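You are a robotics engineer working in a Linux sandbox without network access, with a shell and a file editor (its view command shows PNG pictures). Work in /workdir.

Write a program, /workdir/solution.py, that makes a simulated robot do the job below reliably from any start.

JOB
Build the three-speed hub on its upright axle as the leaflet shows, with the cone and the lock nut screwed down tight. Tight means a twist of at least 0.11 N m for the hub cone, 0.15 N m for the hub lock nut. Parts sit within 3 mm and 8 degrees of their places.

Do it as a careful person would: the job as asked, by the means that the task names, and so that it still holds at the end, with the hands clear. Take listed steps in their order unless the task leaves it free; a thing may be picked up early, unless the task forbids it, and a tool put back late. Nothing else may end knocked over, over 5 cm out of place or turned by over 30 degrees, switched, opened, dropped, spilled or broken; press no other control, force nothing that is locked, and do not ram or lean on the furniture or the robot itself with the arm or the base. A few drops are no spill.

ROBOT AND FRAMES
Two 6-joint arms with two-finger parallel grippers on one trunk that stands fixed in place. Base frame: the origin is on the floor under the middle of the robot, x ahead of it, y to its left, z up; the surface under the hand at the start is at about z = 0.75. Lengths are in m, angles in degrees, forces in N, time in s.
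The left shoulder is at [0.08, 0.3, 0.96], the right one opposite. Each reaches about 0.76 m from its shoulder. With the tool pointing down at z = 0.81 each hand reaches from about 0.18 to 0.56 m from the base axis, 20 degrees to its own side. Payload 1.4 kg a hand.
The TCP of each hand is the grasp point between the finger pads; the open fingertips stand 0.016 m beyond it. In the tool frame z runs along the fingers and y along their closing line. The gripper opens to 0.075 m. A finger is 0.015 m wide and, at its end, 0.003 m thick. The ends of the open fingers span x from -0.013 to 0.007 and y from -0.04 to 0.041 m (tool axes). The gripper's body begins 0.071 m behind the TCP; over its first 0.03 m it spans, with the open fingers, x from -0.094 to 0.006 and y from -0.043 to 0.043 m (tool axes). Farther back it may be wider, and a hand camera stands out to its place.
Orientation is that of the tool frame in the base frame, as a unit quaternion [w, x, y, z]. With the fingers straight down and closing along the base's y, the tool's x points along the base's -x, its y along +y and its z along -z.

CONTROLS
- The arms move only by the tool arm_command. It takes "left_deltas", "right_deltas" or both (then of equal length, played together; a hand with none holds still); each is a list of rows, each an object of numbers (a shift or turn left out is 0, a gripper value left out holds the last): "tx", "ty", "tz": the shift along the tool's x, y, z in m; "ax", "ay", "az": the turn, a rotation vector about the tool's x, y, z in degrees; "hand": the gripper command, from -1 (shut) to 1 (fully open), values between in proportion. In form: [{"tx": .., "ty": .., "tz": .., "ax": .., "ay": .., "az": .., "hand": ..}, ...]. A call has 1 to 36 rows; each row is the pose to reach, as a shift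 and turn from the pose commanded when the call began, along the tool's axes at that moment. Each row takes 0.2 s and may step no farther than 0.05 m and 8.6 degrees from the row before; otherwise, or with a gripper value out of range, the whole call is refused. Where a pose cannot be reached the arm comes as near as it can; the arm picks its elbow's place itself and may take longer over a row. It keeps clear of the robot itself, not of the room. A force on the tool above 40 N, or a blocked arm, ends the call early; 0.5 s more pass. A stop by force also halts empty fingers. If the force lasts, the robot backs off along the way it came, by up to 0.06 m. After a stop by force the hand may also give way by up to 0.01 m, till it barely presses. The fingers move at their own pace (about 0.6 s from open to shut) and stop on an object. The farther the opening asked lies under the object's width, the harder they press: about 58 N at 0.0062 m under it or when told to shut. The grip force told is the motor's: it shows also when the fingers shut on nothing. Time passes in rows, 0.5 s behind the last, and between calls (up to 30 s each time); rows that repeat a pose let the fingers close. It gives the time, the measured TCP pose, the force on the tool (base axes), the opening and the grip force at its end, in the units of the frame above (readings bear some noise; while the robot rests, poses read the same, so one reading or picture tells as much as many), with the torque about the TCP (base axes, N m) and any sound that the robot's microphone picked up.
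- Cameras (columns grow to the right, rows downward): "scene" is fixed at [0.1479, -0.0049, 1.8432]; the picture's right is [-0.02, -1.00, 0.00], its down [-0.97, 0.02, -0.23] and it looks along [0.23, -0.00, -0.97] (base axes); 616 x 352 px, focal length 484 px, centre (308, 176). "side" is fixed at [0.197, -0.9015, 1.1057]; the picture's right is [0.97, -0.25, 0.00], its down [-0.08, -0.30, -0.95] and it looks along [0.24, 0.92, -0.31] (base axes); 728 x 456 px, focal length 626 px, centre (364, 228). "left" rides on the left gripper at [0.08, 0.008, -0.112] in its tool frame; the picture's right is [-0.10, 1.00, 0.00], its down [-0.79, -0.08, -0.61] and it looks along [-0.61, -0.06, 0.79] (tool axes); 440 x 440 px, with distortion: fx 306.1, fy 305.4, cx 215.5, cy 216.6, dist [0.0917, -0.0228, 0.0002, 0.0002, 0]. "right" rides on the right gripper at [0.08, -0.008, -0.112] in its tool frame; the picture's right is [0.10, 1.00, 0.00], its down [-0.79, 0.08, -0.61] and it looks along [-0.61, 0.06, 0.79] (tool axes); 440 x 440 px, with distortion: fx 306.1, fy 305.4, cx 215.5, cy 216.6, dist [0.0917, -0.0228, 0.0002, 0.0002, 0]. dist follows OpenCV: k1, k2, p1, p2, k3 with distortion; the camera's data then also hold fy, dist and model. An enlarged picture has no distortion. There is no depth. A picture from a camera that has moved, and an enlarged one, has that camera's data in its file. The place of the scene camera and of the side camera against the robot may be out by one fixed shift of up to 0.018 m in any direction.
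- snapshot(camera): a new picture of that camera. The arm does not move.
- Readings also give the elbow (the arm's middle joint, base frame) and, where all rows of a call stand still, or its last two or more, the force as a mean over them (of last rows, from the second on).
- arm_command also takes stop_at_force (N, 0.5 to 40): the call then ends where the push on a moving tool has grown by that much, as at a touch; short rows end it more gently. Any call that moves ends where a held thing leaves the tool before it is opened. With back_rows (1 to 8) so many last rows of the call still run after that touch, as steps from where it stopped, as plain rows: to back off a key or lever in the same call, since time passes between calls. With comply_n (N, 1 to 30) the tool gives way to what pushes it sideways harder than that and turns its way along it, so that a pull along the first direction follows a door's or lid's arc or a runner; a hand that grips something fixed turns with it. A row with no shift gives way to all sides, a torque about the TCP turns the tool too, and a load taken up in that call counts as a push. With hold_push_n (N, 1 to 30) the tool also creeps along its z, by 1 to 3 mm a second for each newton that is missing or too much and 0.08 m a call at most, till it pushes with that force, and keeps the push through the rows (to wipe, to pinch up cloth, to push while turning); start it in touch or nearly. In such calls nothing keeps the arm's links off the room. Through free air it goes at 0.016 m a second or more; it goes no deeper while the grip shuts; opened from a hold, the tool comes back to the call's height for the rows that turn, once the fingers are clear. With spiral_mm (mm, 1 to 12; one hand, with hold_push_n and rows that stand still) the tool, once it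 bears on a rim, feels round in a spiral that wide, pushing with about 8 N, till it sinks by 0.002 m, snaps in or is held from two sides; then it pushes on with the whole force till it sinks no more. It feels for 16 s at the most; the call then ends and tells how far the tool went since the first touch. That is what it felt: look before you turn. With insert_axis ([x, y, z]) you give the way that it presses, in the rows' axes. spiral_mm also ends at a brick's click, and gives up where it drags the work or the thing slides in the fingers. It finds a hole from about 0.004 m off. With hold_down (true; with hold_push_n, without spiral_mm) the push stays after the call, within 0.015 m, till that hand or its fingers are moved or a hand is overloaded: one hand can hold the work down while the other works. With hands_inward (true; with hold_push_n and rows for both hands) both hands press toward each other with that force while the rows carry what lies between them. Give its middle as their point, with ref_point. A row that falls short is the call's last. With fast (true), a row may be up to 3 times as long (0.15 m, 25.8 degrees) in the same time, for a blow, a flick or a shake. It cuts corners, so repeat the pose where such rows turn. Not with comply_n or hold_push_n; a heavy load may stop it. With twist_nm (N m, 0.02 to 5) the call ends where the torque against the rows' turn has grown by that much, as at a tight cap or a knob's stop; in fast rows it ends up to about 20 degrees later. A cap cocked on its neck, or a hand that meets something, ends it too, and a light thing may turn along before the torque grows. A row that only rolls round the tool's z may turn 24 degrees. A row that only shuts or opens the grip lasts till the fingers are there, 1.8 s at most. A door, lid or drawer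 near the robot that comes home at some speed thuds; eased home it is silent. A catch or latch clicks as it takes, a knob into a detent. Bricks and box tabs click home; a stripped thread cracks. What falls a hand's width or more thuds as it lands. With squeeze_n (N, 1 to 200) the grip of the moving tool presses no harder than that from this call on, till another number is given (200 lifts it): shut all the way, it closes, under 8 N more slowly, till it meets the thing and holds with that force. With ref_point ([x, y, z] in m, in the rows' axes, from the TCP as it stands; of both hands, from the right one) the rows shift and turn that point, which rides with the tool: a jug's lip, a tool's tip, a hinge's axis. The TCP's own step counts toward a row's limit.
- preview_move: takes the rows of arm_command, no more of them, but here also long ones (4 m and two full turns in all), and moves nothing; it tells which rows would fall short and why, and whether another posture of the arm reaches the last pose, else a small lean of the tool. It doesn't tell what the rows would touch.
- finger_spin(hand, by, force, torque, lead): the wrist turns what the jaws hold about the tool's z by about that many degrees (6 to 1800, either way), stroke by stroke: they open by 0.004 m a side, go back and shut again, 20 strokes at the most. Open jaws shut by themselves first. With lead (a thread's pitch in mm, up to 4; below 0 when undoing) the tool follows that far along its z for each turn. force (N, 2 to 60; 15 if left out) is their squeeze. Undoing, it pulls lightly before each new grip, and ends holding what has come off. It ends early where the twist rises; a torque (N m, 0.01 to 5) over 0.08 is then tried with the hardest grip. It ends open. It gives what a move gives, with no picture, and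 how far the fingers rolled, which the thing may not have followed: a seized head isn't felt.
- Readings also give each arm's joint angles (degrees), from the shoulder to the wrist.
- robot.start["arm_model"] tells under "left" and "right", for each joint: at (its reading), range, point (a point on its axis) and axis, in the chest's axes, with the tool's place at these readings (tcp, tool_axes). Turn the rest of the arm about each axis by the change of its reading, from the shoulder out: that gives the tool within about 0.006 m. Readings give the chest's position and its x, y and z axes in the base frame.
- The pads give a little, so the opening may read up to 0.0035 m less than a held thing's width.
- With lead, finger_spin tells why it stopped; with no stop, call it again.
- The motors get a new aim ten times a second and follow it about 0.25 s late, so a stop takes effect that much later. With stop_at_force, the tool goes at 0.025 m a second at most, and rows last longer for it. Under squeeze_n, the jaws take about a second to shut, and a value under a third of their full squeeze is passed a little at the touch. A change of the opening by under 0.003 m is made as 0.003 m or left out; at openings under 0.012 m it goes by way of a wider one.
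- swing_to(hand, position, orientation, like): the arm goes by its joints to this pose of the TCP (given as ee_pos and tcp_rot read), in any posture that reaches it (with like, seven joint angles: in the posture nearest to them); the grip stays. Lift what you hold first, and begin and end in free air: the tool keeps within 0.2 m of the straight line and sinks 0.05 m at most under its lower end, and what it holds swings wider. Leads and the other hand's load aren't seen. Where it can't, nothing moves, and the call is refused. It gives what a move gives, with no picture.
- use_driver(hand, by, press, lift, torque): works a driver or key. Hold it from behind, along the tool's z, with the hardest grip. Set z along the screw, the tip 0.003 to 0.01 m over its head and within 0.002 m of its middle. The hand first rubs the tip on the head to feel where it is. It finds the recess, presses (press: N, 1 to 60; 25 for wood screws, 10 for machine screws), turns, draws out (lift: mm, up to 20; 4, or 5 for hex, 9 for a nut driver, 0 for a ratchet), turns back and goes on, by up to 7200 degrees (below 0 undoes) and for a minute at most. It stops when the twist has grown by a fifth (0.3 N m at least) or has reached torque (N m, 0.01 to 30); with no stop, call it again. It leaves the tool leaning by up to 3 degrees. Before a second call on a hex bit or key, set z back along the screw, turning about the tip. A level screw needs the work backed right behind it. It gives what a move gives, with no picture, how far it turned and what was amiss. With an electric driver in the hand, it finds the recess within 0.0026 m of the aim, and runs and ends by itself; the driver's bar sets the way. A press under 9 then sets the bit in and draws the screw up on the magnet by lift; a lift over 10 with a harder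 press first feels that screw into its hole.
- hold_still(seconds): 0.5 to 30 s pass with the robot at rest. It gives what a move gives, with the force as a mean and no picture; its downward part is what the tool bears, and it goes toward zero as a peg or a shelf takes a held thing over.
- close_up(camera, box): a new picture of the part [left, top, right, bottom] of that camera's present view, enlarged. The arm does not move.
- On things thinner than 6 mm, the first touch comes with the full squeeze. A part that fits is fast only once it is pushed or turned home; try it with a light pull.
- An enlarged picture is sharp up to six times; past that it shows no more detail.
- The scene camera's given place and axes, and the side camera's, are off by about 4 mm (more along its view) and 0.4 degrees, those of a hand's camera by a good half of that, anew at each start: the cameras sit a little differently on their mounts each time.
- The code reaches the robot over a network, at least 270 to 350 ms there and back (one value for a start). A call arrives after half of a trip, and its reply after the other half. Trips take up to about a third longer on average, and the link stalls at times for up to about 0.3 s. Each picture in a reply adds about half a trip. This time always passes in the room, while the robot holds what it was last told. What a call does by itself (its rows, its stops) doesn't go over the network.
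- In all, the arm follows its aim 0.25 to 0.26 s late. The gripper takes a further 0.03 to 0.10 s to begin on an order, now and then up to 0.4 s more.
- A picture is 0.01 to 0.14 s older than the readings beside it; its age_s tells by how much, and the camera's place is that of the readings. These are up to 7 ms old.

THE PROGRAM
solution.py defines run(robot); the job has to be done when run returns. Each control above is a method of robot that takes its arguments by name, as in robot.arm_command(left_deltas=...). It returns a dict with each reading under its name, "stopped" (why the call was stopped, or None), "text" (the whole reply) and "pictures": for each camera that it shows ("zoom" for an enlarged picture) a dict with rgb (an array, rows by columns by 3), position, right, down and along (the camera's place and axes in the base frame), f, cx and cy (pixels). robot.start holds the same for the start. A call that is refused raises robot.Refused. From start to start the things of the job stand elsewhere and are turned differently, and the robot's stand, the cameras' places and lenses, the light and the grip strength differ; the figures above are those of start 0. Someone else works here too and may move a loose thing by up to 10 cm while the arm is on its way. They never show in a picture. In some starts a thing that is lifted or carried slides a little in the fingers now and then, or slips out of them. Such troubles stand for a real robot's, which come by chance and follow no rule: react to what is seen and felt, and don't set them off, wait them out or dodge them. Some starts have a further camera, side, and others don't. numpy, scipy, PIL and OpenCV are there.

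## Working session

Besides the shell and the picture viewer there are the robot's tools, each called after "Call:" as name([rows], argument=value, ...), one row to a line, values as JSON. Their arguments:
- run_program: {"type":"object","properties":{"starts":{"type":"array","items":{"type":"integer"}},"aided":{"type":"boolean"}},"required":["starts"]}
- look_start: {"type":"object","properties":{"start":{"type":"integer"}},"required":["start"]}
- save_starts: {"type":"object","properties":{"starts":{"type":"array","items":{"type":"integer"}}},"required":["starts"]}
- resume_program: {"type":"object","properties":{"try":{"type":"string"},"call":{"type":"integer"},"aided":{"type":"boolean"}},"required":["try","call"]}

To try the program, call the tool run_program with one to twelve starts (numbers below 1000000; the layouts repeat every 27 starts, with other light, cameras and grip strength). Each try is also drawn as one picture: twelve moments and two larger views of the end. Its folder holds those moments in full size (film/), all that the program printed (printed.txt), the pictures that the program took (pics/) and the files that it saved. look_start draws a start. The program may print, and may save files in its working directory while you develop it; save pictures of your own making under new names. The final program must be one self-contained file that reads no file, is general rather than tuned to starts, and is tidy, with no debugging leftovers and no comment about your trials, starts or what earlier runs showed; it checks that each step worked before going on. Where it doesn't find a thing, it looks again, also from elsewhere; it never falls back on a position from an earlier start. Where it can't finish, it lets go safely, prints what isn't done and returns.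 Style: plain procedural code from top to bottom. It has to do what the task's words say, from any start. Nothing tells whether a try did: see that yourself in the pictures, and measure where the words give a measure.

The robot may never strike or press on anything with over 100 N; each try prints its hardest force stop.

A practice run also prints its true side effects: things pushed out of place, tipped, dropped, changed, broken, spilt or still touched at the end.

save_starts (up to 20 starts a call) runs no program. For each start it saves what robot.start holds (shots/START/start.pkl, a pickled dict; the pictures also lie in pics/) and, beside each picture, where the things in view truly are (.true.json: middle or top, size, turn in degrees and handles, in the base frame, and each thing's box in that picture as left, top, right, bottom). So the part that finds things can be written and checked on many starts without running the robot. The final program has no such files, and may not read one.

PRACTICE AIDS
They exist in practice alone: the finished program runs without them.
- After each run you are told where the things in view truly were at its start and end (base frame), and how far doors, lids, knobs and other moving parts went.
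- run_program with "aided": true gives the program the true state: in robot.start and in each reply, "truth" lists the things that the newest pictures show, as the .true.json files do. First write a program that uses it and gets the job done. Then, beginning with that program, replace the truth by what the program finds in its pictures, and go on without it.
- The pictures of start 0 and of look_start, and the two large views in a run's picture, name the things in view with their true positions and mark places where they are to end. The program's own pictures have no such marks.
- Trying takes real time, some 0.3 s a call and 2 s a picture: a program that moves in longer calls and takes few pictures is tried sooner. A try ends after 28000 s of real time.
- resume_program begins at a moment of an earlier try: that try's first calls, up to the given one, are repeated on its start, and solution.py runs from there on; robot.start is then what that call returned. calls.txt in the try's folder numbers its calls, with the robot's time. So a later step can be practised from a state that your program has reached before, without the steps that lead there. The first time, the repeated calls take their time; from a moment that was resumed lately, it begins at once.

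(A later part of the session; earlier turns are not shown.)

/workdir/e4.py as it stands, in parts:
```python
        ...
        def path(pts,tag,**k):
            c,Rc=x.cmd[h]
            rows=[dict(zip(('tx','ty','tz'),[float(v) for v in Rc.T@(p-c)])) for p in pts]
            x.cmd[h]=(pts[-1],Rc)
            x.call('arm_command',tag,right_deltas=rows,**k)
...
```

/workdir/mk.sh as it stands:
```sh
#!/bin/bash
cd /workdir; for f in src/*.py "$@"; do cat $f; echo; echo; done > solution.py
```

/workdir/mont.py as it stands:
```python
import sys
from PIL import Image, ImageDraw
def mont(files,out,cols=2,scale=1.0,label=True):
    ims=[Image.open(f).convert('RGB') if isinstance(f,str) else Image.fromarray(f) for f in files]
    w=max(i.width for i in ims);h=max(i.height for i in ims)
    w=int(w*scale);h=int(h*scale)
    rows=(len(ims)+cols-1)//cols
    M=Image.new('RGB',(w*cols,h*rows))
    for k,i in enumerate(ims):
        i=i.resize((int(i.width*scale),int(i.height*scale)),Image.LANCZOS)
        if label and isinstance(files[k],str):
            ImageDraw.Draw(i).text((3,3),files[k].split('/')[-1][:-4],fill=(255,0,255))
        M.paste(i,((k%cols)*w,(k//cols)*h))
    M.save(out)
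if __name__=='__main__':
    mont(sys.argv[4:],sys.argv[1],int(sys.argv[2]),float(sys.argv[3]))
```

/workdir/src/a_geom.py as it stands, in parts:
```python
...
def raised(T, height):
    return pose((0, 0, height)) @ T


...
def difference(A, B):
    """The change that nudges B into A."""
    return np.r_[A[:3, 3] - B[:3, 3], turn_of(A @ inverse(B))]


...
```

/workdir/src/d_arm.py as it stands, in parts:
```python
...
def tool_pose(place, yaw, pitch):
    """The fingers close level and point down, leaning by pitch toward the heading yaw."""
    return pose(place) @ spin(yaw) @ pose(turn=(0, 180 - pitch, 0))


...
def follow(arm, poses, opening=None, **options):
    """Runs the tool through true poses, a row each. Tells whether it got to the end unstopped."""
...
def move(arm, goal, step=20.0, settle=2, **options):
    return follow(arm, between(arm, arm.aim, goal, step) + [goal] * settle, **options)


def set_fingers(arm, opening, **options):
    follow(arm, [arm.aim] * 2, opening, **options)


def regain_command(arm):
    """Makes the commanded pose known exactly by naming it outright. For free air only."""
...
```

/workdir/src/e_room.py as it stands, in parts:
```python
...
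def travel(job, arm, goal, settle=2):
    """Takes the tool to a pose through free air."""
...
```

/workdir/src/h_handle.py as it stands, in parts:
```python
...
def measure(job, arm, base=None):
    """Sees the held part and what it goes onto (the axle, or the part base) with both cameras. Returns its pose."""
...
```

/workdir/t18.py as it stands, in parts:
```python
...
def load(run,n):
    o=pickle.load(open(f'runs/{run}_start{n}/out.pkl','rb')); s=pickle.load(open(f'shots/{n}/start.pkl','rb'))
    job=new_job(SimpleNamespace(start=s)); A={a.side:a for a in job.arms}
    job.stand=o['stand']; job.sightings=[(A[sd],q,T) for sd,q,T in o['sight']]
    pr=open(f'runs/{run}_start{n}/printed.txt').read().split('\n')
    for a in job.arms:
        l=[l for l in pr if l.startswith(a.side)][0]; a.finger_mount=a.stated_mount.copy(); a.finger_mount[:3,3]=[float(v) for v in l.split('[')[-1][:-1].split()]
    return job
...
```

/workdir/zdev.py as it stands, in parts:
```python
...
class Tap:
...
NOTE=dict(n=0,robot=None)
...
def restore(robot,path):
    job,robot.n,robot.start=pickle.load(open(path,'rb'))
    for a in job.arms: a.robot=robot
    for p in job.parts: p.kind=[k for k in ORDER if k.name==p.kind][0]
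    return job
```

Call:
run_program(starts=[0,27])

```text
start 0: the program ran to its end; ended at 208 s after 150 calls; force stops 0; side effects: gearhub driver is still touched; picture: runs/013_start0/film.png
truly, at the start (base frame, m): large hub ball cage middle [0.436, -0.236, 0.753], turned 66.0 degrees; sprocket driver middle [0.301, 0.285, 0.762], turned -131.0 degrees; brass ball ring middle [0.556, 0.297, 0.756], turned 57.0 degrees; red clutch spring middle [0.268, 0.03, 0.754], turned 122.0 degrees; sliding clutch middle [0.412, 0.287, 0.754], turned 44.0 degrees; planet carrier middle [0.233, -0.069, 0.764], turned 62.0 degrees; toothed gear ring middle [0.235, -0.295, 0.771], turned -39.0 degrees; pawl plate middle [0.338, -0.043, 0.759], turned -170.0 degrees; hub shell middle [0.467, -0.361, 0.792], turned -130.0 degrees; small hub ball cage middle [0.38, -0.239, 0.753], turned 103.0 degrees; green axle spacer middle [0.386, -0.397, 0.754], turned 79.0 degrees; planet gear middle [0.323, 0.028, 0.756], turned 55.0 degrees; planet gear middle [0.461, -0.018, 0.756], turned 50.0 degrees; planet gear middle [0.501, 0.117, 0.756], turned 83.0 degrees; blue pawl middle [0.289, -0.393, 0.755], turned 96.0 degrees; blue pawl middle [0.289, -0.09, 0.755], turned 168.0 degrees
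truly, at the end (base frame, m): large hub ball cage middle [0.395, -0.055, 0.782], turned 48.0 degrees; sprocket driver middle [0.393, -0.053, 0.923], turned 156.0 degrees; brass ball ring middle [0.556, 0.297, 0.756], turned 57.0 degrees; red clutch spring middle [0.268, 0.03, 0.754], turned 122.0 degrees; sliding clutch middle [0.412, 0.287, 0.754], turned 44.0 degrees; planet carrier middle [0.233, -0.069, 0.764], turned 62.0 degrees; toothed gear ring middle [0.235, -0.295, 0.771], turned -39.0 degrees; pawl plate middle [0.338, -0.043, 0.759], turned -170.0 degrees; hub shell middle [0.467, -0.361, 0.792], turned -130.0 degrees; small hub ball cage middle [0.38, -0.239, 0.753], turned 103.0 degrees; green axle spacer middle [0.386, -0.397, 0.754], turned 79.0 degrees; planet gear middle [0.323, 0.028, 0.756], turned 55.0 degrees; planet gear middle [0.461, -0.018, 0.756], turned 50.0 degrees; planet gear middle [0.501, 0.117, 0.756], turned 83.0 degrees; blue pawl middle [0.289, -0.393, 0.755], turned 96.0 degrees; blue pawl middle [0.289, -0.09, 0.755], turned 168.0 degrees
cket driver 0.6 [-0.01  1.03  0.03  0.1  -0.53  0.22]
113 164 grasp error [-0.15  3.41 -2.56  0.17  0.1   0.09]
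115 166 look left sprocket driver 0.6 [ 0.08  0.03 -0.03  0.09 -0.54 -0.01]
115 166 grasp error [ 0.24  1.12 -0.72  0.04  0.02  0.13]
117 168 look left sprocket driver 0.61 [ 0.01 -0.07  0.05  0.1  -0.56  0.01]
117 168 grasp error [ 0.36  0.95 -0.66  0.04  0.02  0.14]
119 170 look left sprocket driver 0.62 [ 0.02  0.05 -0.05  0.11 -0.57 -0.03]
119 170 grasp error [ 0.28  0.6  -0.43 -0.05 -0.04  0.07]
120 172 width 30.7 58.5
122 174 hand left sprocket driver 0.61 [ 0.34  0.29 -0.23  0.09 -0.6  -0.15]
125 183 measure [ 0.3 -0.2 -0.2  0.1  0.2 -0.1 -1.1  0.1  0.5 -0.2  0.2 -0.2] [0.6  0.73 0.56 0.78]
125 183 line up [ 3.7  -2.09 -2.5  -0.51 -0.8  -0.  ]
128 186 measure [ 0.   0.  -0.   0.   0.  -0.   0.3  0.1  0.1 -0.3  0.   0. ] [0.6  0.74 0.57 0.81]
128 186 line up [ 2.64 -1.34  1.75 -0.62 -0.76  0.  ]
131 188 measure [-0.1 -0.   0.  -0.   0.  -0.1 -0.6 -0.6 -0.4 -0.4 -0.  -0. ] [0.61 0.72 0.56 0.81]
131 188 line up [ 2.33 -0.49  2.91 -0.38 -0.67 -0.  ]
134 191 measure [ 0.  -0.   0.  -0.  -0.  -0.  -0.2 -0.3  0.3 -0.3  0.1  0.3] [0.61 0.74 0.56 0.82]
134 191 line up [ 2.37 -0.59  2.68 -0.4  -0.67 -0.  ]
137 194 measure [-0.   0.  -0.   0.   0.  -0.   0.   0.  -0.  -0.4  0.1  0.4] [0.61 0.74 0.56 0.82]
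137 194 line up [ 2.42 -0.65  2.81 -0.42 -0.7  -0.  ]
140 197 measure [ 0.   0.  -0.   0.   0.   0.   0.1  0.  -0.3 -0.4  0.1  0.1] [0.6  0.74 0.55 0.8 ]
140 197 line up [ 1.68 -0.84  5.12 -0.45 -0.45  0.  ]
143 200 measure [-0.  -0.  -0.   0.   0.  -0.  -0.4 -0.2  0.1 -0.3  0.1  0.3] [0.59 0.76 0.55 0.83]
143 200 line up [ 2.27 -1.36  5.14 -0.56 -0.63  0.  ]
146 202 measure [-0.   0.   0.   0.   0.  -0.   0.1  0.  -0.2 -0.4  0.1  0.1] [0.59 0.74 0.54 0.8 ]
146 202 line up [ 2.22 -1.36  5.35 -0.55 -0.63  0.  ]
149 205 measure [ 0.   0.  -0.   0.  -0.   0.  -0.1  0.  -0.  -0.4  0.1  0.1] [0.59 0.75 0.54 0.79]
149 205 line up [ 2.2  -1.38  5.26 -0.55 -0.62  0.  ]
Traceback (most recent call last):
  File "solution.py", line 1270, in run
    plain(job,k); checkpoint(job,k.name.split()[-1])
    ~~~~~^^^^^^^
  File "solution.py", line 1230, in plain
    line_up(job,arm,g+3.5,0.4 if g==H[-2] else 1.0)
    ~~~~~~~^^^^^^^^^^^^^^^^^^^^^^^^^^^^^^^^^^^^^^^^
  File "solution.py", line 1101, in line_up
    raise Trouble(f"the {arm.held.kind.name} can't be lined up")
<run_path>.Trouble: the sprocket driver can't be lined up
calls 150 wall 170 in calls 151 cpu 20

start 27: the program ran to its end; ended at 137 s after 107 calls; force stops 0; side effects: gearhub cone is still touched; picture: runs/013_start27/film.png
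truly, at the start (base frame, m): large hub ball cage middle [0.436, -0.236, 0.753], turned 66.0 degrees; sprocket driver middle [0.301, 0.285, 0.762], turned -131.0 degrees; brass ball ring middle [0.556, 0.297, 0.756], turned 57.0 degrees; red clutch spring middle [0.268, 0.03, 0.754], turned 122.0 degrees; sliding clutch middle [0.412, 0.287, 0.754], turned 44.0 degrees; planet carrier middle [0.233, -0.069, 0.764], turned 62.0 degrees; toothed gear ring middle [0.235, -0.295, 0.771], turned -39.0 degrees; pawl plate middle [0.338, -0.043, 0.759], turned -170.0 degrees; hub shell middle [0.467, -0.361, 0.792], turned -130.0 degrees; small hub ball cage middle [0.38, -0.239, 0.753], turned 103.0 degrees; green axle spacer middle [0.386, -0.397, 0.754], turned 79.0 degrees; planet gear middle [0.323, 0.028, 0.756], turned 55.0 degrees; planet gear middle [0.461, -0.018, 0.756], turned 50.0 degrees; planet gear middle [0.501, 0.117, 0.756], turned 83.0 degrees; blue pawl middle [0.289, -0.393, 0.755], turned 96.0 degrees; blue pawl middle [0.289, -0.09, 0.755], turned 168.0 degrees
truly, at the end (base frame, m): large hub ball cage middle [0.436, -0.236, 0.753], turned 66.0 degrees; sprocket driver middle [0.301, 0.285, 0.762], turned -131.0 degrees; brass ball ring middle [0.556, 0.297, 0.756], turned 57.0 degrees; red clutch spring middle [0.268, 0.03, 0.754], turned 122.0 degrees; sliding clutch middle [0.412, 0.287, 0.754], turned 44.0 degrees; planet carrier middle [0.233, -0.069, 0.764], turned 62.0 degrees; toothed gear ring middle [0.235, -0.295, 0.771], turned -39.0 degrees; pawl plate middle [0.338, -0.043, 0.759], turned -170.0 degrees; hub shell middle [0.467, -0.361, 0.792], turned -130.0 degrees; small hub ball cage middle [0.38, -0.239, 0.753], turned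 103.0 degrees; green axle spacer middle [0.386, -0.397, 0.754], turned 79.0 degrees; planet gear middle [0.323, 0.028, 0.756], turned 55.0 degrees; planet gear middle [0.461, -0.018, 0.756], turned 50.0 degrees; planet gear middle [0.501, 0.117, 0.756], turned 83.0 degrees; blue pawl middle [0.289, -0.393, 0.755], turned 96.0 degrees; blue pawl middle [0.289, -0.09, 0.755], turned 168.0 degrees
2   0.  ]
69 94 look right hub cone 0.56 [-0.23 -0.18 -0.32 -0.38  0.23  0.  ]
69 94 grasp error [-1.37  0.24 -5.83 -0.04  0.07  0.07]
71 97 look right hub cone 0.56 [-0.1   0.02  0.12 -0.4   0.2   0.  ]
71 97 grasp error [-1.39  0.2  -1.81 -0.07  0.18  0.07]
73 99 look right hub cone 0.57 [ 0.04  0.08  0.05 -0.37  0.18  0.  ]
73 99 grasp error [-1.26  0.18 -1.66 -0.07  0.18  0.07]
75 101 look right hub cone 0.57 [-0.14 -0.1   0.07 -0.32  0.24 -0.  ]
75 101 grasp error [-1.3   0.08 -1.49 -0.07  0.18  0.07]
77 105 width 23.8 58.3
79 107 hand right hub cone 0.53 [ 1.96  1.26 -0.98  0.23 -0.27 -0.  ]
82 112 measure [-0.2 -0.   0.1  0.   0.2  0.   0.5  0.5  0.3 -0.2  0.  -0.3] [0.56 0.5  0.64 0.82]
82 112 line up [ 1.01  0.65 -2.99  0.49 -0.78 -0.  ]
85 115 measure [-0.4 -0.1  0.2 -0.2  0.1  0.  -0.2  0.3 -0.2 -0.1 -0.1 -0.3] [0.56 0.48 0.61 0.86]
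85 115 line up [ 0.53  0.13  1.22  0.36 -0.55 -0.  ]
88 118 measure [-0.2 -0.1  0.1 -0.   0.   0.   0.1  0.2  0.  -0.  -0.2 -0. ] [0.56 0.52 0.59 0.86]
88 118 line up [ 0.72  0.32  2.36  0.22 -0.38 -0.  ]
91 120 measure [-0.   0.   0.   0.   0.   0.  -0.2  0.2  0.  -0.  -0.3 -0. ] [0.56 0.55 0.64 0.86]
91 120 line up [ 0.75  0.36  2.06  0.18 -0.36 -0.  ]
94 123 measure [ 0.1  0.  -0.   0.  -0.   0.  -0.1  0.1 -0.4 -0.2 -0.1 -0.4] [0.56 0.51 0.65 0.87]
94 123 line up [ 0.7   0.37  2.52  0.17 -0.33 -0.  ]
97 126 measure [-0.1 -0.   0.   0.   0.   0.   0.3 -0.3  0.  -0.2 -0.2 -0.4] [0.56 0.53 0.63 0.86]
97 126 line up [ 0.93  0.61  2.44  0.21 -0.4  -0.  ]
100 129 measure [ 0.1  0.  -0.  -0.  -0.   0.   0.2  0.1  0.5 -0.1 -0.3 -0. ] [0.56 0.55 0.64 0.89]
100 129 line up [ 0.71  0.43  1.67  0.21 -0.35 -0.  ]
103 132 measure [ 0.1  0.  -0.   0.  -0.   0.  -0.   0.1 -0.2 -0.2 -0.2 -0.2] [0.56 0.53 0.64 0.86]
103 132 line up [ 0.61  0.35  1.83  0.16 -0.31 -0.  ]
106 134 measure [ 0.  -0.  -0.  -0.  -0.   0.  -0.   0.  -0.3 -0.3 -0.1 -0.4] [0.56 0.52 0.63 0.87]
106 134 line up [ 0.59  0.31  1.99  0.16 -0.28 -0.  ]
Traceback (most recent call last):
  File "solution.py", line 1267, in run
    if os.getcwd().endswith('27'): thread(job,CONE)
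                                   ~~~~~~^^^^^^^^^^
  File "solution.py", line 1249, in thread
    line_up(job,arm,AXLE_TIP+3.5,0.35); checkpoint(job,'tip')
    ~~~~~~~^^^^^^^^^^^^^^^^^^^^^^^^^^^
  File "solution.py", line 1101, in line_up
    raise Trouble(f"the {arm.held.kind.name} can't be lined up")
<run_path>.Trouble: the hub cone can't be lined up
calls 107 wall 106 in calls 93 cpu 14
```

```bash
cd /workdir && head -62 runs/013_start0/printed.txt | cut -c1-150; grep -n "" runs/013_start0/calls.txt | sed -n '60,64p'
```

```text
[ 234.29 -181.47 1020.43] 36.74326873461783 32.0
[ 260.6   100.66 1019.06] -46.47495219501238 31.999999999999993
CHECKPOINT cal call 60 t 79.4
WAY large ball cage right 40 320 7 2.4
63 86 anchor left stand 0.78 [-0.36 -0.25 -0.52  0.09  0.09 -0.01]
66 91 look right large ball cage 0.62 [ 0.06  0.59  0.28 -0.13 -0.12  0.  ]
69 94 look right large ball cage 0.63 [ 0.05 -0.06  0.08 -0.08 -0.2   0.  ]
69 94 grasp error [-0.48  1.39 -1.83  0.04  0.2   0.31]
71 97 look right large ball cage 0.63 [ 0.11  0.19  0.07 -0.11 -0.17 -0.  ]
71 97 grasp error [ 0.72  0.9   0.12  0.13 -0.15  0.32]
73 99 look right large ball cage 0.63 [-0.03  0.24 -0.03 -0.09 -0.17 -0.  ]
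73 99 grasp error [ 0.69  0.94  0.1   0.13 -0.15  0.32]
75 101 look right large ball cage 0.63 [-0.04  0.06  0.1  -0.11 -0.16 -0.  ]
75 101 grasp error [ 0.65  0.91  0.1   0.13 -0.15  0.32]
77 105 width 24.2 57.9
79 107 hand right large ball cage 0.61 [-1.02 -0.62  0.71 -0.04 -0.08  0.  ]
82 113 measure [-0.1  0.  -0.   0.1  0.2  0.   0.8  0.6  0.3 -0.2 -0.1 -0.2] [0.59 0.69 0.57 0.78]
82 113 line up [ 0.16 -0.12 -6.4  -0.27 -0.38  0.  ]
85 116 measure [ 0.1 -0.  -0.   0.  -0.  -0.  -0.3  0.1 -0.1 -0.2 -0.2 -0.2] [0.59 0.59 0.55 0.81]
85 116 line up [ 0.62  0.2  -0.77 -0.07 -0.01 -0.  ]
86 119 lower 155.9 True 1.83 [-0.1, -0.2, 1.5]
87 122 lower 96.3 True 2.0 [-0.7, 0.1, 1.3]
89 122 measure [ 0.3  0.1 -0.1 -0.  -0.1  0.  -0.2  0.6 -0.4 -0.1 -0.3 -0.3] [0.55 0.68 0.56 0.88]
89 122 line up [-0.99 -1.29 -2.14 -0.1   0.24  0.  ]
92 125 measure [-0.3 -0.   0.1 -0.   0.1  0.   0.5  0.1  0.  -0.1 -0.3 -0.2] [0.55 0.67 0.57 0.88]
92 125 line up [-0.69 -0.98 -1.05 -0.08  0.16  0.  ]
95 128 measure [-0.6 -0.1  0.2 -0.   0.3  0.   0.1  0.2 -0.5 -0.1 -0.3 -0.3] [0.53 0.7  0.56 0.86]
95 128 line up [ 0.58 -0.02  0.48  0.05 -0.3   0.  ]
98 131 measure [-0.1 -0.   0.  -0.   0.   0.  -0.   0.3 -0.1 -0.1 -0.3 -0.3] [0.53 0.73 0.56 0.87]
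98 131 line up [ 0.51 -0.02  0.49  0.08 -0.32  0.  ]
99 134 lower 87.3 True 2.6 [-0.8, 0.2, 1.3]
100 138 lower 44.3 True 14.27 [-4.9, -2.6, 11.7]
104 146 look left large ball cage 0.76 [ 0.03 -0.02 28.4   0.67]
CHECKPOINT cage call 104 t 145.9
WAY sprocket driver left 40 200 -16 3.2
107 153 anchor right stand 0.77 [-0.21  1.39 -0.03 -0.05  0.08  0.06]
110 160 look left sprocket driver 0.59 [ 1.83  1.59  0.5   0.08 -0.44 -0.08]
113 164 look left sprocket driver 0.6 [-0.01  1.03  0.03  0.1  -0.53  0.22]
113 164 grasp error [-0.15  3.41 -2.56  0.17  0.1   0.09]
115 166 look left sprocket driver 0.6 [ 0.08  0.03 -0.03  0.09 -0.54 -0.01]
115 166 grasp error [ 0.24  1.12 -0.72  0.04  0.02  0.13]
117 168 look left sprocket driver 0.61 [ 0.01 -0.07  0.05  0.1  -0.56  0.01]
117 168 grasp error [ 0.36  0.95 -0.66  0.04  0.02  0.14]
119 170 look left sprocket driver 0.62 [ 0.02  0.05 -0.05  0.11 -0.57 -0.03]
119 170 grasp error [ 0.28  0.6  -0.43 -0.05 -0.04  0.07]
120 172 width 30.7 58.5
122 174 hand left sprocket driver 0.61 [ 0.34  0.29 -0.23  0.09 -0.6  -0.15]
125 183 measure [ 0.3 -0.2 -0.2  0.1  0.2 -0.1 -1.1  0.1  0.5 -0.2  0.2 -0.2] [0.6  0.73 0.56 0.78]
125 183 line up [ 3.7  -2.09 -2.5  -0.51 -0.8  -0.  ]
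128 186 measure [ 0.   0.  -0.   0.   0.  -0.   0.3  0.1  0.1 -0.3  0.   0. ] [0.6  0.74 0.57 0.81]
128 186 line up [ 2.64 -1.34  1.75 -0.62 -0.76  0.  ]
131 188 measure [-0.1 -0.   0.  -0.   0.  -0.1 -0.6 -0.6 -0.4 -0.4 -0.  -0. ] [0.61 0.72 0.56 0.81]
131 188 line up [ 2.33 -0.49  2.91 -0.38 -0.67 -0.  ]
134 191 measure [ 0.  -0.   0.  -0.  -0.  -0.  -0.2 -0.3  0.3 -0.3  0.1  0.3] [0.61 0.74 0.56 0.82]
134 191 line up [ 2.37 -0.59  2.68 -0.4  -0.67 -0.  ]
137 194 measure [-0.   0.  -0.   0.   0.  -0.   0.   0.  -0.  -0.4  0.1  0.4] [0.61 0.74 0.56 0.82]
137 194 line up [ 2.42 -0.65  2.81 -0.42 -0.7  -0.  ]
140 197 measure [ 0.   0.  -0.   0.   0.   0.   0.1  0.  -0.3 -0.4  0.1  0.1] [0.6  0.74 0.55 0.8 ]
140 197 line up [ 1.68 -0.84  5.12 -0.45 -0.45  0.  ]
143 200 measure [-0.  -0.  -0.   0.   0.  -0.  -0.4 -0.2  0.1 -0.3  0.1  0.3] [0.59 0.76 0.55 0.83]
143 200 line up [ 2.27 -1.36  5.14 -0.56 -0.63  0.  ]
146 202 measure [-0.   0.   0.   0.   0.  -0.   0.1  0.  -0.2 -0.4  0.1  0.1] [0.59 0.74 0.54 0.8 ]
60:60 79.4 s arm_command
61:61 84.4 s arm_command
62:62 85.7 s arm_command
63:63 86.0 s close_up
64:64 87.7 s arm_command
```

```bash
cd /workdir/runs && ls 013_start0/n*jpg | tr '\n' ' ' | cut -c1-600; python - <<'E'
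import sys; sys.path.insert(0,'/workdir')
import glob,cv2,numpy as np
f=sorted(glob.glob('013_start0/n*measure.jpg')); g=sorted(glob.glob('013_start27/n*measure.jpg'))
a=[cv2.imread(x) for x in (f[0],f[-10],f[-1],g[-1])]
cv2.imwrite('../tmp/a.png',np.vstack([np.hstack(a[:2]),np.hstack(a[2:])]))
E
```

```text
013_start0/n0063_anchor.jpg 013_start0/n0066_look.jpg 013_start0/n0069_look.jpg 013_start0/n0071_look.jpg 013_start0/n0073_look.jpg 013_start0/n0075_look.jpg 013_start0/n0079_hand.jpg 013_start0/n0082_measure.jpg 013_start0/n0085_measure.jpg 013_start0/n0089_measure.jpg 013_start0/n0092_measure.jpg 013_start0/n0095_measure.jpg 013_start0/n0098_measure.jpg 013_start0/n0104_look.jpg 013_start0/n0107_anchor.jpg 013_start0/n0110_look.jpg 013_start0/n0113_look.jpg 013_start0/n0115_look.jpg 013_start0/n0117_look.jpg 013_start0/n0119_look.jpg 013_start0/n0122_hand.jpg 013_start0/n0125_measure.jpg 013
```

View /workdir/tmp/a.png

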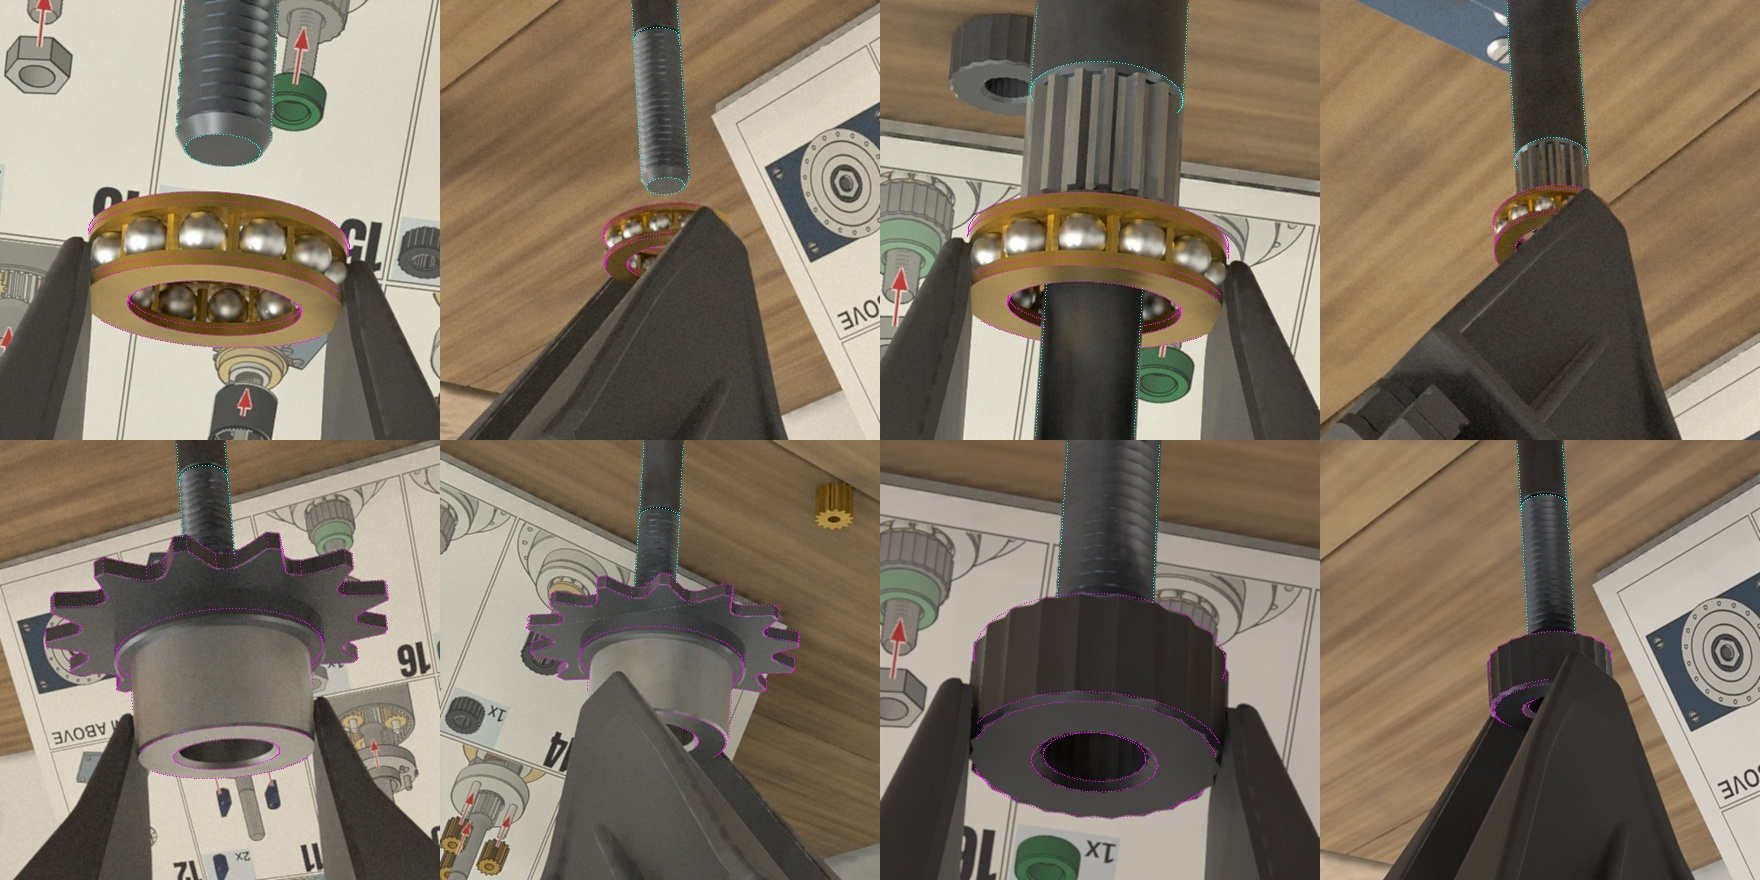

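```bash
cd /workdir && cat e5.py | cut -c1-260; head -30 runs/009_start0/printed.txt | cut -c1-200; sed -n 1,45p lib0.py | cut -c1-220
```

```text
def run(robot):
    x=X(robot); h='right'
    def prev(p,R):
        p0,R0=x.cmd[h]; mid=np.array([0.42,-0.3,0.85])
        rows=[]
        for pp in (mid,p):
            d=R0.T@(pp-p0); a=Rot.from_matrix(R0.T@R).as_rotvec(degrees=True)
            rows.append(dict(zip(('tx','ty','tz','ax','ay','az'),[float(v) for v in np.r_[d,a]])))
        return robot.preview_move(right_deltas=rows)
    t=time.time()
    for k,(y,z,yaw,pitch) in enumerate([(-0.3,0.766,0,0),(-0.3,0.766,0,15),(-0.3,0.766,0,30),(-0.3,0.766,0,45),(-0.05,0.766,45,0),(-0.05,0.766,45,30),(-0.05,0.766,70,30),(-0.05,0.766,90,30),(-0.05,0.766,0,30),(-0.05,0.85,0,30),(-0.05,0.9,0,30),(0.1,0.766,70,30
        lo,hi=0.12,0.40
        for it in range(6):
            m=(lo+hi)/2; r=prev(np.array([m,y,z]),ori(yaw,pitch))
            if k==0 and it<3: print(r.keys(),r['text'])
            if 'short' in r['text'] and 'No row' not in r['text'] and 'no row' not in r['text']: lo=m; why=r['text']
            else: hi=m
        print(y,z,yaw,pitch,'xmin %.3f'%hi,'cam',(np.array([hi,y,z])+ori(yaw,pitch)@CAM[h]).round(3),why[:200] if k in(1,5,6) else '')
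    print(time.time()-t)
dict_keys(['stopped', 'text', 'every row is in reach', 'pictures']) every row is in reach
dict_keys(['stopped', 'text', 'right hand would fall short', 'pictures']) right hand would fall short: row 2 (row 2: the arm would meet the robot's body; short by 0.017 m and 0.0 degrees; no clear pos
dict_keys(['stopped', 'text', 'every row is in reach', 'pictures']) every row is in reach
-0.3 0.766 0 0 xmin 0.208 cam [ 0.128 -0.308  0.878] 
-0.3 0.766 0 15 xmin 0.295 cam [ 0.189 -0.308  0.853] right hand would fall short: row 2 (row 2: the arm would meet the robot's body; short by 0.004 m and 0.0 degrees; no clear posture reaches the las
-0.3 0.766 0 30 xmin 0.312 cam [ 0.187 -0.308  0.823] 
-0.3 0.766 0 45 xmin 0.321 cam [ 0.185 -0.308  0.789] 
-0.05 0.766 45 0 xmin 0.212 cam [ 0.161 -0.112  0.878] 
-0.05 0.766 45 30 xmin 0.273 cam [ 0.19  -0.144  0.823] right hand would fall short: row 2 (row 2: the arm would meet the robot's body; short by 0.004 m and 0.0 degrees; no clear posture reaches the l
-0.05 0.766 70 30 xmin 0.234 cam [ 0.198 -0.17   0.823] right hand would fall short: row 2 (row 2: the arm would meet the robot's body; short by 0.009 m and 0.0 degrees; no clear posture reaches the l
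-0.05 0.766 90 30 xmin 0.225 cam [ 0.233 -0.175  0.823] 
-0.05 0.766 0 30 xmin 0.317 cam [ 0.192 -0.058  0.823] 
-0.05 0.85 0 30 xmin 0.177 cam [ 0.052 -0.058  0.907] 
-0.05 0.9 0 30 xmin 0.124 cam [-0.001 -0.058  0.957] 
0.1 0.766 70 30 xmin 0.234 cam [ 0.198 -0.02   0.823] 
0.1 0.9 60 30 xmin 0.124 cam [ 0.069 -0.012  0.957] 
-0.45 0.766 -40 30 xmin 0.291 cam [ 0.19  -0.376  0.823] 
17.446815013885498
import numpy as np, pickle, time, cv2
from scipy.spatial.transform import Rotation as Rot
def q2R(q): return Rot.from_quat([q[1],q[2],q[3],q[0]]).as_matrix()
def R2q(R):
    x,y,z,w=Rot.from_matrix(R).as_quat(); return [float(w),float(x),float(y),float(z)]
DOWN=np.diag([-1.,1,-1])
def ori(yaw=0,pitch=0,roll=0):
    # pitch>0: fingers point forward
    return Rot.from_euler('z',yaw,degrees=True).as_matrix()@Rot.from_euler('y',-pitch,degrees=True).as_matrix()@Rot.from_euler('x',roll,degrees=True).as_matrix()@DOWN
class X:
    def __init__(s,robot):
        s.robot=robot; s.last=robot.start; s.log=[]; s.arm={h:Arm(robot.start,h) for h in ('left','right')} if 'arm_model' in robot.start else None
        s.cmd={h:(np.array(robot.start[h+'_ee_pos']),q2R(robot.start[h+'_tcp_rot'])) for h in('left','right')}
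    def call(s,name,tag=None,**k):
        t=time.time(); r=getattr(s.robot,name)(**k)
        if 'left_ee_pos' in r: s.last=r
        s.log.append(dict(name=name,tag=tag,args=k,r=r,wall=time.time()-t,cmd=dict(s.cmd),last={a:b for a,b in s.last.items() if a!='pictures'}))
        return r
    def pose(s,h): return np.array(s.last[h+'_ee_pos']),q2R(s.last[h+'_tcp_rot'])
    def rows(s,h,p,R,step=0.03,astep=6,hand=None,hold=0):
        p0,R0=s.cmd[h]; d=R0.T@(p-p0); a=Rot.from_matrix(R0.T@R).as_rotvec(degrees=True)
        n=int(max(1,np.ceil(np.linalg.norm(d)/step),np.ceil(np.linalg.norm(a)/astep)))
        out=[]
        for i in list(range(1,n+1))+[n]*hold:
            f=i/n; r=dict(zip(('tx','ty','tz','ax','ay','az'),[float(v) for v in np.r_[d*f,a*f]]))
            if hand is not None: r['hand']=hand
            out.append(r)
        return out
    def move(s,h,p=None,R=None,step=0.03,astep=6,hand=None,hold=0,tag=None,**k):
        p=s.cmd[h][0] if p is None else np.array(p,float); R=s.cmd[h][1] if R is None else R
        rows=s.rows(h,p,R,step,astep,hand,hold)
        s.cmd[h]=(p,R)
        r=s.call('arm_command',tag,**{h+'_deltas':rows},**k)
        if r['stopped'] or 'out of reach' in r['text']:
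            print('!!',h,r['stopped'],[l for l in r['text'].split('\n') if 'reach' in l]); s.cmd[h]=s.pose(h)
        return r
    def swing(s,h,p,R,**k):
        r=s.call('swing_to',hand=h,position=[float(v) for v in p],orientation=R2q(R),**k)
        s.cmd[h]=(np.array(p,float),R); return r
    def snap(s,c,tag=None): return s.call('snapshot',tag,camera=c)['pictures'][c]
    def zoom(s,c,u,v,z,tag=None,size=(440,440)):
        w,hh=size[0]/z/2,size[1]/z/2
        u=min(max(u,w),size[0]-w); v=min(max(v,hh),size[1]-hh)
        return s.call('close_up',tag,camera=c,box=[float(u-w),float(v-hh),float(u+w),float(v+hh)])['pictures']['zoom']
    def save(s,n='log.pkl'): pickle.dump(dict(start=s.robot.start,log=s.log),open(n,'wb'))
```

```bash
cd /workdir && cat > x4.py <<'E'
def run(robot):
    robot=Tap(robot); NOTE['robot']=robot; job=restore(robot,'/workdir/runs/013_start0/cp_cal.pkl'); a=job.arms[0]
    def lag(tag): print(tag,difference(a.read,a.command),np.r_[a.reply['right_force']])
    def holds(tag):
        for n in (3,3,3,10,20): follow(a,[a.aim]*n); lag('  %s hold %d'%(tag,n))
    G=tool_pose((436,-236,830),26,40)
    travel(job,a,G); lag('arrive'); holds('a'); print(a.reply['text'])
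    regain_command(a); lag('swing'); holds('b')
    move(a,raised(G,-30),step=7); lag('down'); holds('c')
    set_fingers(a,34,squeeze_n=200)
    move(a,G,step=7); lag('up'); holds('d')
    move(a,raised(G,-30),step=7); lag('down'); holds('e')
    regain_command(a); lag('swing')
    set_fingers(a,0); move(a,raised(G,100),step=7); lag('up shut'); holds('f')
E
./mk.sh zdev.py x4.py
```

```text
(no output)
```

Call:
resume_program(try="013_start0", call=60)

```text
start 0: the program ran to its end; ended at 171 s after 39 calls; force stops 0; side effects: none; picture: runs/014_start0/film.png
truly, at the start (base frame, m): large hub ball cage middle [0.436, -0.236, 0.753], turned 66.0 degrees; sprocket driver middle [0.301, 0.285, 0.762], turned -131.0 degrees; brass ball ring middle [0.556, 0.297, 0.756], turned 57.0 degrees; red clutch spring middle [0.268, 0.03, 0.754], turned 122.0 degrees; sliding clutch middle [0.412, 0.287, 0.754], turned 44.0 degrees; planet carrier middle [0.233, -0.069, 0.764], turned 62.0 degrees; toothed gear ring middle [0.235, -0.295, 0.771], turned -39.0 degrees; pawl plate middle [0.338, -0.043, 0.759], turned -170.0 degrees; hub shell middle [0.467, -0.361, 0.792], turned -130.0 degrees; small hub ball cage middle [0.38, -0.239, 0.753], turned 103.0 degrees; green axle spacer middle [0.386, -0.397, 0.754], turned 79.0 degrees; planet gear middle [0.323, 0.028, 0.756], turned 55.0 degrees; planet gear middle [0.461, -0.018, 0.756], turned 50.0 degrees; planet gear middle [0.501, 0.117, 0.756], turned 83.0 degrees; blue pawl middle [0.289, -0.393, 0.755], turned 96.0 degrees; blue pawl middle [0.289, -0.09, 0.755], turned 168.0 degrees
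truly, at the end (base frame, m): large hub ball cage middle [0.436, -0.236, 0.753], turned 66.0 degrees; sprocket driver middle [0.301, 0.285, 0.762], turned -131.0 degrees; brass ball ring middle [0.556, 0.297, 0.756], turned 57.0 degrees; red clutch spring middle [0.268, 0.03, 0.754], turned 122.0 degrees; sliding clutch middle [0.412, 0.287, 0.754], turned 44.0 degrees; planet carrier middle [0.233, -0.069, 0.764], turned 62.0 degrees; toothed gear ring middle [0.235, -0.295, 0.771], turned -39.0 degrees; pawl plate middle [0.338, -0.043, 0.759], turned -170.0 degrees; hub shell middle [0.467, -0.361, 0.792], turned -130.0 degrees; small hub ball cage middle [0.38, -0.239, 0.753], turned 103.0 degrees; green axle spacer middle [0.386, -0.397, 0.754], turned 79.0 degrees; planet gear middle [0.323, 0.028, 0.756], turned 55.0 degrees; planet gear middle [0.461, -0.018, 0.756], turned 50.0 degrees; planet gear middle [0.501, 0.117, 0.756], turned 83.0 degrees; blue pawl middle [0.289, -0.393, 0.755], turned 96.0 degrees; blue pawl middle [0.289, -0.09, 0.755], turned 168.0 degrees
os: [0.4423, -0.2393, 0.8364]
right_tcp_rot: [0.339, -0.223, 0.912, 0.054]
right_force: [-0.1, 0.2, 1.5]
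right_mean force: [-0.17, -0.18, 1.16]
right_ft_torque: [-0.01, 0.0, -0.01]
right_width: 0.075
right_grasp_force: 0.1
right_joint angles: [6.5, 13.2, 0.0, 132.3, -4.5, 79.6, -17.3]
right_elbow: [0.1399, -0.2911, 1.217]
right joints allow a turn about the tool's z of: [140.0, -100.0]
chest position: [0.0, -0.0, 0.9601]
chest axes: [[1.0, 0.0, 0.0], [0.0, 1.0, 0.0], [0.0, 0.0, 1.0]]
swing [ 1.22 -1.04  2.16 -0.33 -0.32 -0.44] [ 6.3 -0.5  0.2]
  b hold 3 [ 1.12 -1.34  1.96 -0.31 -0.21 -0.54] [ 0.4 -0.6  1.5]
  b hold 3 [ 1.12 -1.34  1.86 -0.31 -0.21 -0.54] [-0.1 -0.5  1.4]
  b hold 3 [ 1.02 -1.24  1.86 -0.31 -0.21 -0.54] [-0.5  1.   1.4]
  b hold 10 [ 0.92 -1.24  1.76 -0.31 -0.21 -0.54] [ 0.5 -1.   1.2]
  b hold 20 [ 0.62 -1.34  1.76 -0.25 -0.19 -0.4 ] [-0.1  0.2  1.4]
down [ 1.21 -0.53  2.39 -0.24 -0.22 -0.4 ] [ 0.2 -0.5  2.1]
  c hold 3 [ 1.11 -0.43  2.29 -0.24 -0.22 -0.4 ] [ 0.5 -0.2  1.4]
  c hold 3 [ 1.11 -0.43  2.29 -0.24 -0.22 -0.4 ] [0.4 0.2 0.3]
  c hold 3 [ 1.01 -0.43  2.19 -0.24 -0.22 -0.4 ] [ 0.2 -0.5  0.9]
  c hold 10 [ 0.91 -0.23  2.19 -0.24 -0.22 -0.4 ] [ 0.9 -0.2  2. ]
  c hold 20 [ 0.71 -0.23  1.99 -0.31 -0.12 -0.28] [ 0.6 -0.1  0.5]
up [-1.28 -0.14 -3.64  0.02  0.37 -0.14] [ 0.3  0.2 -2. ]
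  d hold 3 [-1.18 -0.14 -3.54  0.02  0.37 -0.14] [-0.2  1.2 -1.6]
  d hold 3 [-1.18 -0.14 -3.54  0.02  0.37 -0.14] [-0.1  0.4 -2.4]
  d hold 3 [-1.08 -0.14 -3.44  0.02  0.37 -0.14] [ 0.9  0.1 -1.4]
  d hold 10 [-0.98 -0.14 -3.34  0.02  0.37 -0.14] [ 0.3 -0.1 -0.4]
  d hold 20 [-0.88  0.16 -3.14  0.02  0.37 -0.14] [-0.2  0.2 -1.3]
down [ 1.01  0.47  2.79  0.11 -0.02 -0.13] [-1.   1.   2.2]
  e hold 3 [ 0.91  0.47  2.69  0.11 -0.02 -0.13] [-0.6  0.7  2.8]
  e hold 3 [ 0.91  0.47  2.69  0.11 -0.02 -0.13] [ 0.5 -0.1  1.3]
  e hold 3 [ 0.81  0.47  2.59  0.11 -0.02 -0.13] [ 0.5 -0.2  2. ]
  e hold 10 [ 0.71  0.37  2.49  0.11 -0.02 -0.13] [0.3 0.2 1.4]
  e hold 20 [ 0.61  0.37  2.39  0.11 -0.02 -0.13] [0.4 0.  1.4]
swing [ 0.51  0.37  2.29  0.11 -0.02 -0.13] [0.4 0.5 1.2]
up shut [-0.13  0.37 -2.97  0.02  0.44 -0.14] [-1.9  0.  -2.1]
  f hold 3 [-0.13  0.47 -2.87 -0.06  0.31 -0.18] [ 0.4  0.3 -1.4]
  f hold 3 [-0.03  0.47 -2.77 -0.06  0.31 -0.18] [-0.5  0.1 -1.4]
  f hold 3 [-0.03  0.47 -2.77 -0.06  0.31 -0.18] [ 0.4 -0.1 -1.1]
  f hold 10 [ 0.07  0.47 -2.57  0.04  0.33 -0.14] [ 0.9  0.7 -0.8]
  f hold 20 [ 0.37  0.37 -2.77  0.04  0.33 -0.14] [ 0.3 -0.3 -0.8]
```

```bash
cd /workdir && for r in 004 005 006 007; do echo == $r; grep -n -i "hold=\|dither" runs/${r}_start0/solution.py | tail -n +3 | cut -c1-230 | head -8; done; head -24 runs/007_start0/printed.txt | cut -c1-160
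```

```text
== 004
== 005
== 006
== 007
118:                x.move(h,hand=hand,hold=4); pic=x.snap(h,'fing'); x.zoom(h,215,215,2,'fing')
123:            x.move(h,hand=1,hold=3)
```

```bash
cd /workdir && tail -n +103 runs/007_start0/solution.py | cut -c1-260; echo; tail -n +103 runs/005_start0/solution.py | cut -c1-200 | head -30; grep -l "dith" *.py runs/*/solution.py; cat t15.py | cut -c1-200 | head -12
```

```text
def run(robot):
    x=X(robot); rng=np.random.default_rng(1)
    S=np.array([0.395,-0.058,0.75])
    def view(h,T,az,pitch,u,v,d,roll=0):
        while True:
            R=ori(az,pitch,roll); p=aim(x,h,T,R,u,v,d)
            if x.arm[h].ik(p,R)[1]>3: return p,R
            pitch+=2
            if pitch>80: return None
    try:
        for h in ('right','left'):
            sg=1 if h=='left' else -1
            # own fingers
            travel(x,h,[0.33,0.2*sg,0.93],ori(0,10))
            for hand in (1,0,-0.5,-1):
                x.move(h,hand=hand,hold=4); pic=x.snap(h,'fing'); x.zoom(h,215,215,2,'fing')
                if hand<0: x.zoom(h,215,195,6,'fing')
                if h=='right':
                    for c,sz in (('side',(728,456)),('scene',(616,352))):
                        uv=project(robot.start['pictures'][c],x.pose(h)[0]+[0.02,0,0.05])[0]; x.zoom(c,*uv,3,'grip',sz)
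            x.move(h,hand=1,hold=3)
            n=0
            while n<16:
                T=S+[0,0,0.05]
                r=view(h,T,azim(h,T)+rng.uniform(-45,45),rng.uniform(0,45),rng.uniform(170,260),rng.uniform(110,170),rng.uniform(0.25,0.36))
                if r is None or r[0][2]<0.86 or r[0][0]<0.25: continue
                if r[0][2]<0.935 and np.linalg.norm(r[0][:2]-S[:2])<0.11: continue
                if (r[0]+r[1]@CAM[h])[0]<0.17: continue
                n+=1
                x.swing(h,x.cmd[h][0]*[1,1,0]+[0,0,0.97],ori(azim(h,x.cmd[h][0]),35)) if x.cmd[h][0][2]<0.935 else None
                travel(x,h,*r,z=0.93)
                pic=x.snap(h,'stand'); x.zoom(h,*project(pic,S+[0,0,0.04])[0],2,'stand')
            p,R=view(h,S+[0,0,0.09],azim(h,S),45,215,150,0.25)
            travel(x,h,p,R); pic=x.snap(h,'axle')
            for z in (0.02,0.06,0.1,0.14): x.zoom(h,*project(pic,S+[0,0,z])[0],5,'axle')
            if h=='right':
                uv=project(pic,S+[0,0,0.1])[0]
                q=x.arm[h].ik(p,R)[0]
                for j,dq in ((0,0.4),(4,0.7),(5,1.0),(1,0.4),(3,0.7)):
                    for k in (1,2,1,0,-1,-2,-1,0):
                        qq=q.copy(); qq[j]+=np.radians(dq*k); x.move(h,*x.arm[h].fk(qq)); x.zoom(h,*project(pic,S+[0,0,0.05])[0],2.3,'play%d'%j)
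            travel(x,h,[0.35,0.35*sg,0.96],ori(0,15))
        h='left'
        for T in ([0.665,0.13,0.86],[0.665,-0.12,0.86],[0.64,-0.02,0.8]):
            p,R=view(h,T,-20,35,215,120,0.3); travel(x,h,p,R); x.snap(h,'leaf')
            for du in (-110,0,110):
                for v in (55,150): x.zoom(h,215+du,v,3.5,'leaf')
    finally:
        x.save()

e4.py
runs/008_start0/solution.py
runs/008_start1/solution.py
runs/008_start2/solution.py
from dev import *
# colour statistics of part tops against the wood
rows={}
for n in range(31):
    s=pickle.load(open(f'shots/{n}/start.pkl','rb'))
    for c in ('left','right'):
        rgb=s['pictures'][c]['rgb']; f=np.log(cv2.GaussianBlur(rgb.astype(np.float32),(0,0),1.0)+6)
        F=np.dstack([f[...,0]-f[...,1],f[...,1]-f[...,2],f[...,1]]); med=np.median(F[:160].reshape(-1,3),0)
        rows.setdefault('wood',[]).append(med); rows.setdefault('finger',[]).append(np.median(F[400:430,150:280].reshape(-1,3),0)-med)
for k,v in rows.items(): print(k,np.percentile(v,[0,10,50,90,100],axis=0).T)
mont([pickle.load(open(f'shots/{n}/start.pkl','rb'))['pictures'][c]['rgb'] for n in range(13,25) for c in('left','right')],'tmp/a.png',6,0.6)
```

```bash
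cd /workdir && cat e4.py | cut -c1-240; cat t16.py | cut -c1-200 | head -12; cat > t27.py <<'E'
from dev import *
for s in (0,1):
    D=pickle.load(open(f'runs/008_start{s}/log.pkl','rb'))
    for e in [e for e in D['log'] if e['name']=='arm_command'][:22]:
        h='right' if 'right_deltas' in e['args'] else 'left'
        print(e['tag'],len(e['args'][h+'_deltas']),(e['cmd'][h][0]*1000).round(1),((np.array(e['r'][h+'_ee_pos'])-e['cmd'][h][0])*1000).round(1),e['args'][h+'_deltas'][-1].get('hand'),e['r'][h+'_width'])
    break
E
python t27.py
```

```text
def run(robot):
    x=X(robot); rng=np.random.default_rng(1); h='right'; t0=time.time()
    try:
        p0=np.array([0.42,-0.14,0.94]); R=ori(azim(h,p0),35)
        travel(x,h,p0,R)
        def path(pts,tag,**k):
            c,Rc=x.cmd[h]
            rows=[dict(zip(('tx','ty','tz'),[float(v) for v in Rc.T@(p-c)])) for p in pts]
            x.cmd[h]=(pts[-1],Rc)
            x.call('arm_command',tag,right_deltas=rows,**k)
        for mode,n in (('r1',1),('r4',4),('r10',10)):
            for i in range(12):
                p=p0+rng.normal(0,0.0008,3); path([p]*n,mode)
                if i%3==0: x.call('hold_still','rest',seconds=1.0)
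        for amp in (0.002,0.004):
            for i in range(10):
                p=p0+rng.normal(0,0.0008,3); d=R@np.array([1,1,0.3])/1.4
                path([p+d*amp*(-1)**k*(1-k/8) for k in range(8)]+[p],'dith%d'%(amp*1000))
                if i%3==0: x.call('hold_still','rest',seconds=1.0)
        for step in (0.001,0.003):
          for i in range(3):
            p=p0+rng.normal(0,0.0008,3); path([p]*4,'top')
            for k in range(1,6): path([p-[0,0,step*k]],'down%d'%(step*1000))
    finally:
        x.save(); print('wall',t0%10000,time.time()-t0)
from dev import *
exec(open('zdev.py').read())
s=pickle.load(open('shots/0/start.pkl','rb'))
job=new_job(SimpleNamespace(start=s))
arm=job.arms[0]
t=time.time()
for i in range(100): solve_joints(arm,tool_pose((450,-100,900),30,35))
print('ik ms',(time.time()-t)*10, yaw_of(tool_pose((0,0,0),30,35)),pitch_of(tool_pose((0,0,0),30,35)),finger_rims(10)[1])
X,Y=np.meshgrid(np.arange(640,-640,-5.),np.arange(800,140,-5.)); P=np.dstack([Y,X,np.full_like(X,755)]).reshape(-1,3)
best=np.zeros(len(P)); cnt=np.zeros(len(P))
SURVEY=[(210,35,1000,0),(210,-20,1000,0),(260,-60,1020,0),(340,-45,1020,12),(340,-12,1020,12),(330,20,1020,12),(450,5,980,25),(450,-27,980,25)]
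for arm in job.arms:
None 4 [ 399.  -302.1  960. ] [-0.5  0.6 -4.5] None 0.075
None 5 [ 420. -140.  940.] [-0.1 -0.5 -0.5] None 0.075
r1 1 [ 420.3 -139.3  940.3] [-0.4 -0.7 -1.3] None 0.075
r1 1 [ 419.  -139.3  940.4] [-0.8 -0.2 -2.1] None 0.075
r1 1 [ 419.6 -139.5  940.3] [-1.2 -0.5 -1.9] None 0.075
r1 1 [ 420.2 -140.   940.4] [-1.2 -0.8 -2.1] None 0.075
r1 1 [ 419.4 -140.1  939.6] [-0.6  0.  -1.3] None 0.075
r1 1 [ 420.5 -140.   939.8] [-1.3 -1.  -1.7] None 0.075
r1 1 [ 419.4 -140.2  940. ] [-0.8  0.1 -1.4] None 0.075
r1 1 [ 419.8 -139.   940.8] [-1.2 -1.  -2.2] None 0.075
r1 1 [ 417.8 -141.5  939.9] [ 0.3  0.6 -0.7] None 0.075
r1 1 [ 419.7 -139.8  940.2] [-1.6 -0.8 -1.2] None 0.075
r1 1 [ 421.7 -140.9  939.7] [-2.  -1.  -0.3] None 0.075
r1 1 [ 421.6 -139.5  940.5] [-0.1 -0.5  0.7] None 0.075
r4 4 [ 419.6 -141.3  940.1] [ 0.9  0.4 -0.4] None 0.075
r4 4 [ 420.1 -141.   939.5] [ 0.4 -0.   0.1] None 0.075
r4 4 [ 419.9 -140.8  939.9] [ 0.1  0.3 -0.2] None 0.075
r4 4 [ 420.1 -140.   939.6] [-0.2 -0.3  0. ] None 0.075
r4 4 [ 420.5 -139.3  940.3] [-0.6 -0.9 -0.6] None 0.075
r4 4 [ 419.3 -139.4  939.6] [ 0.5 -0.7  0.1] None 0.075
r4 4 [ 420.7 -140.9  940.7] [-0.5  0.1 -1. ] None 0.075
r4 4 [ 420.  -141.   939.7] [ 0.3 -0.   0.1] None 0.075
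```

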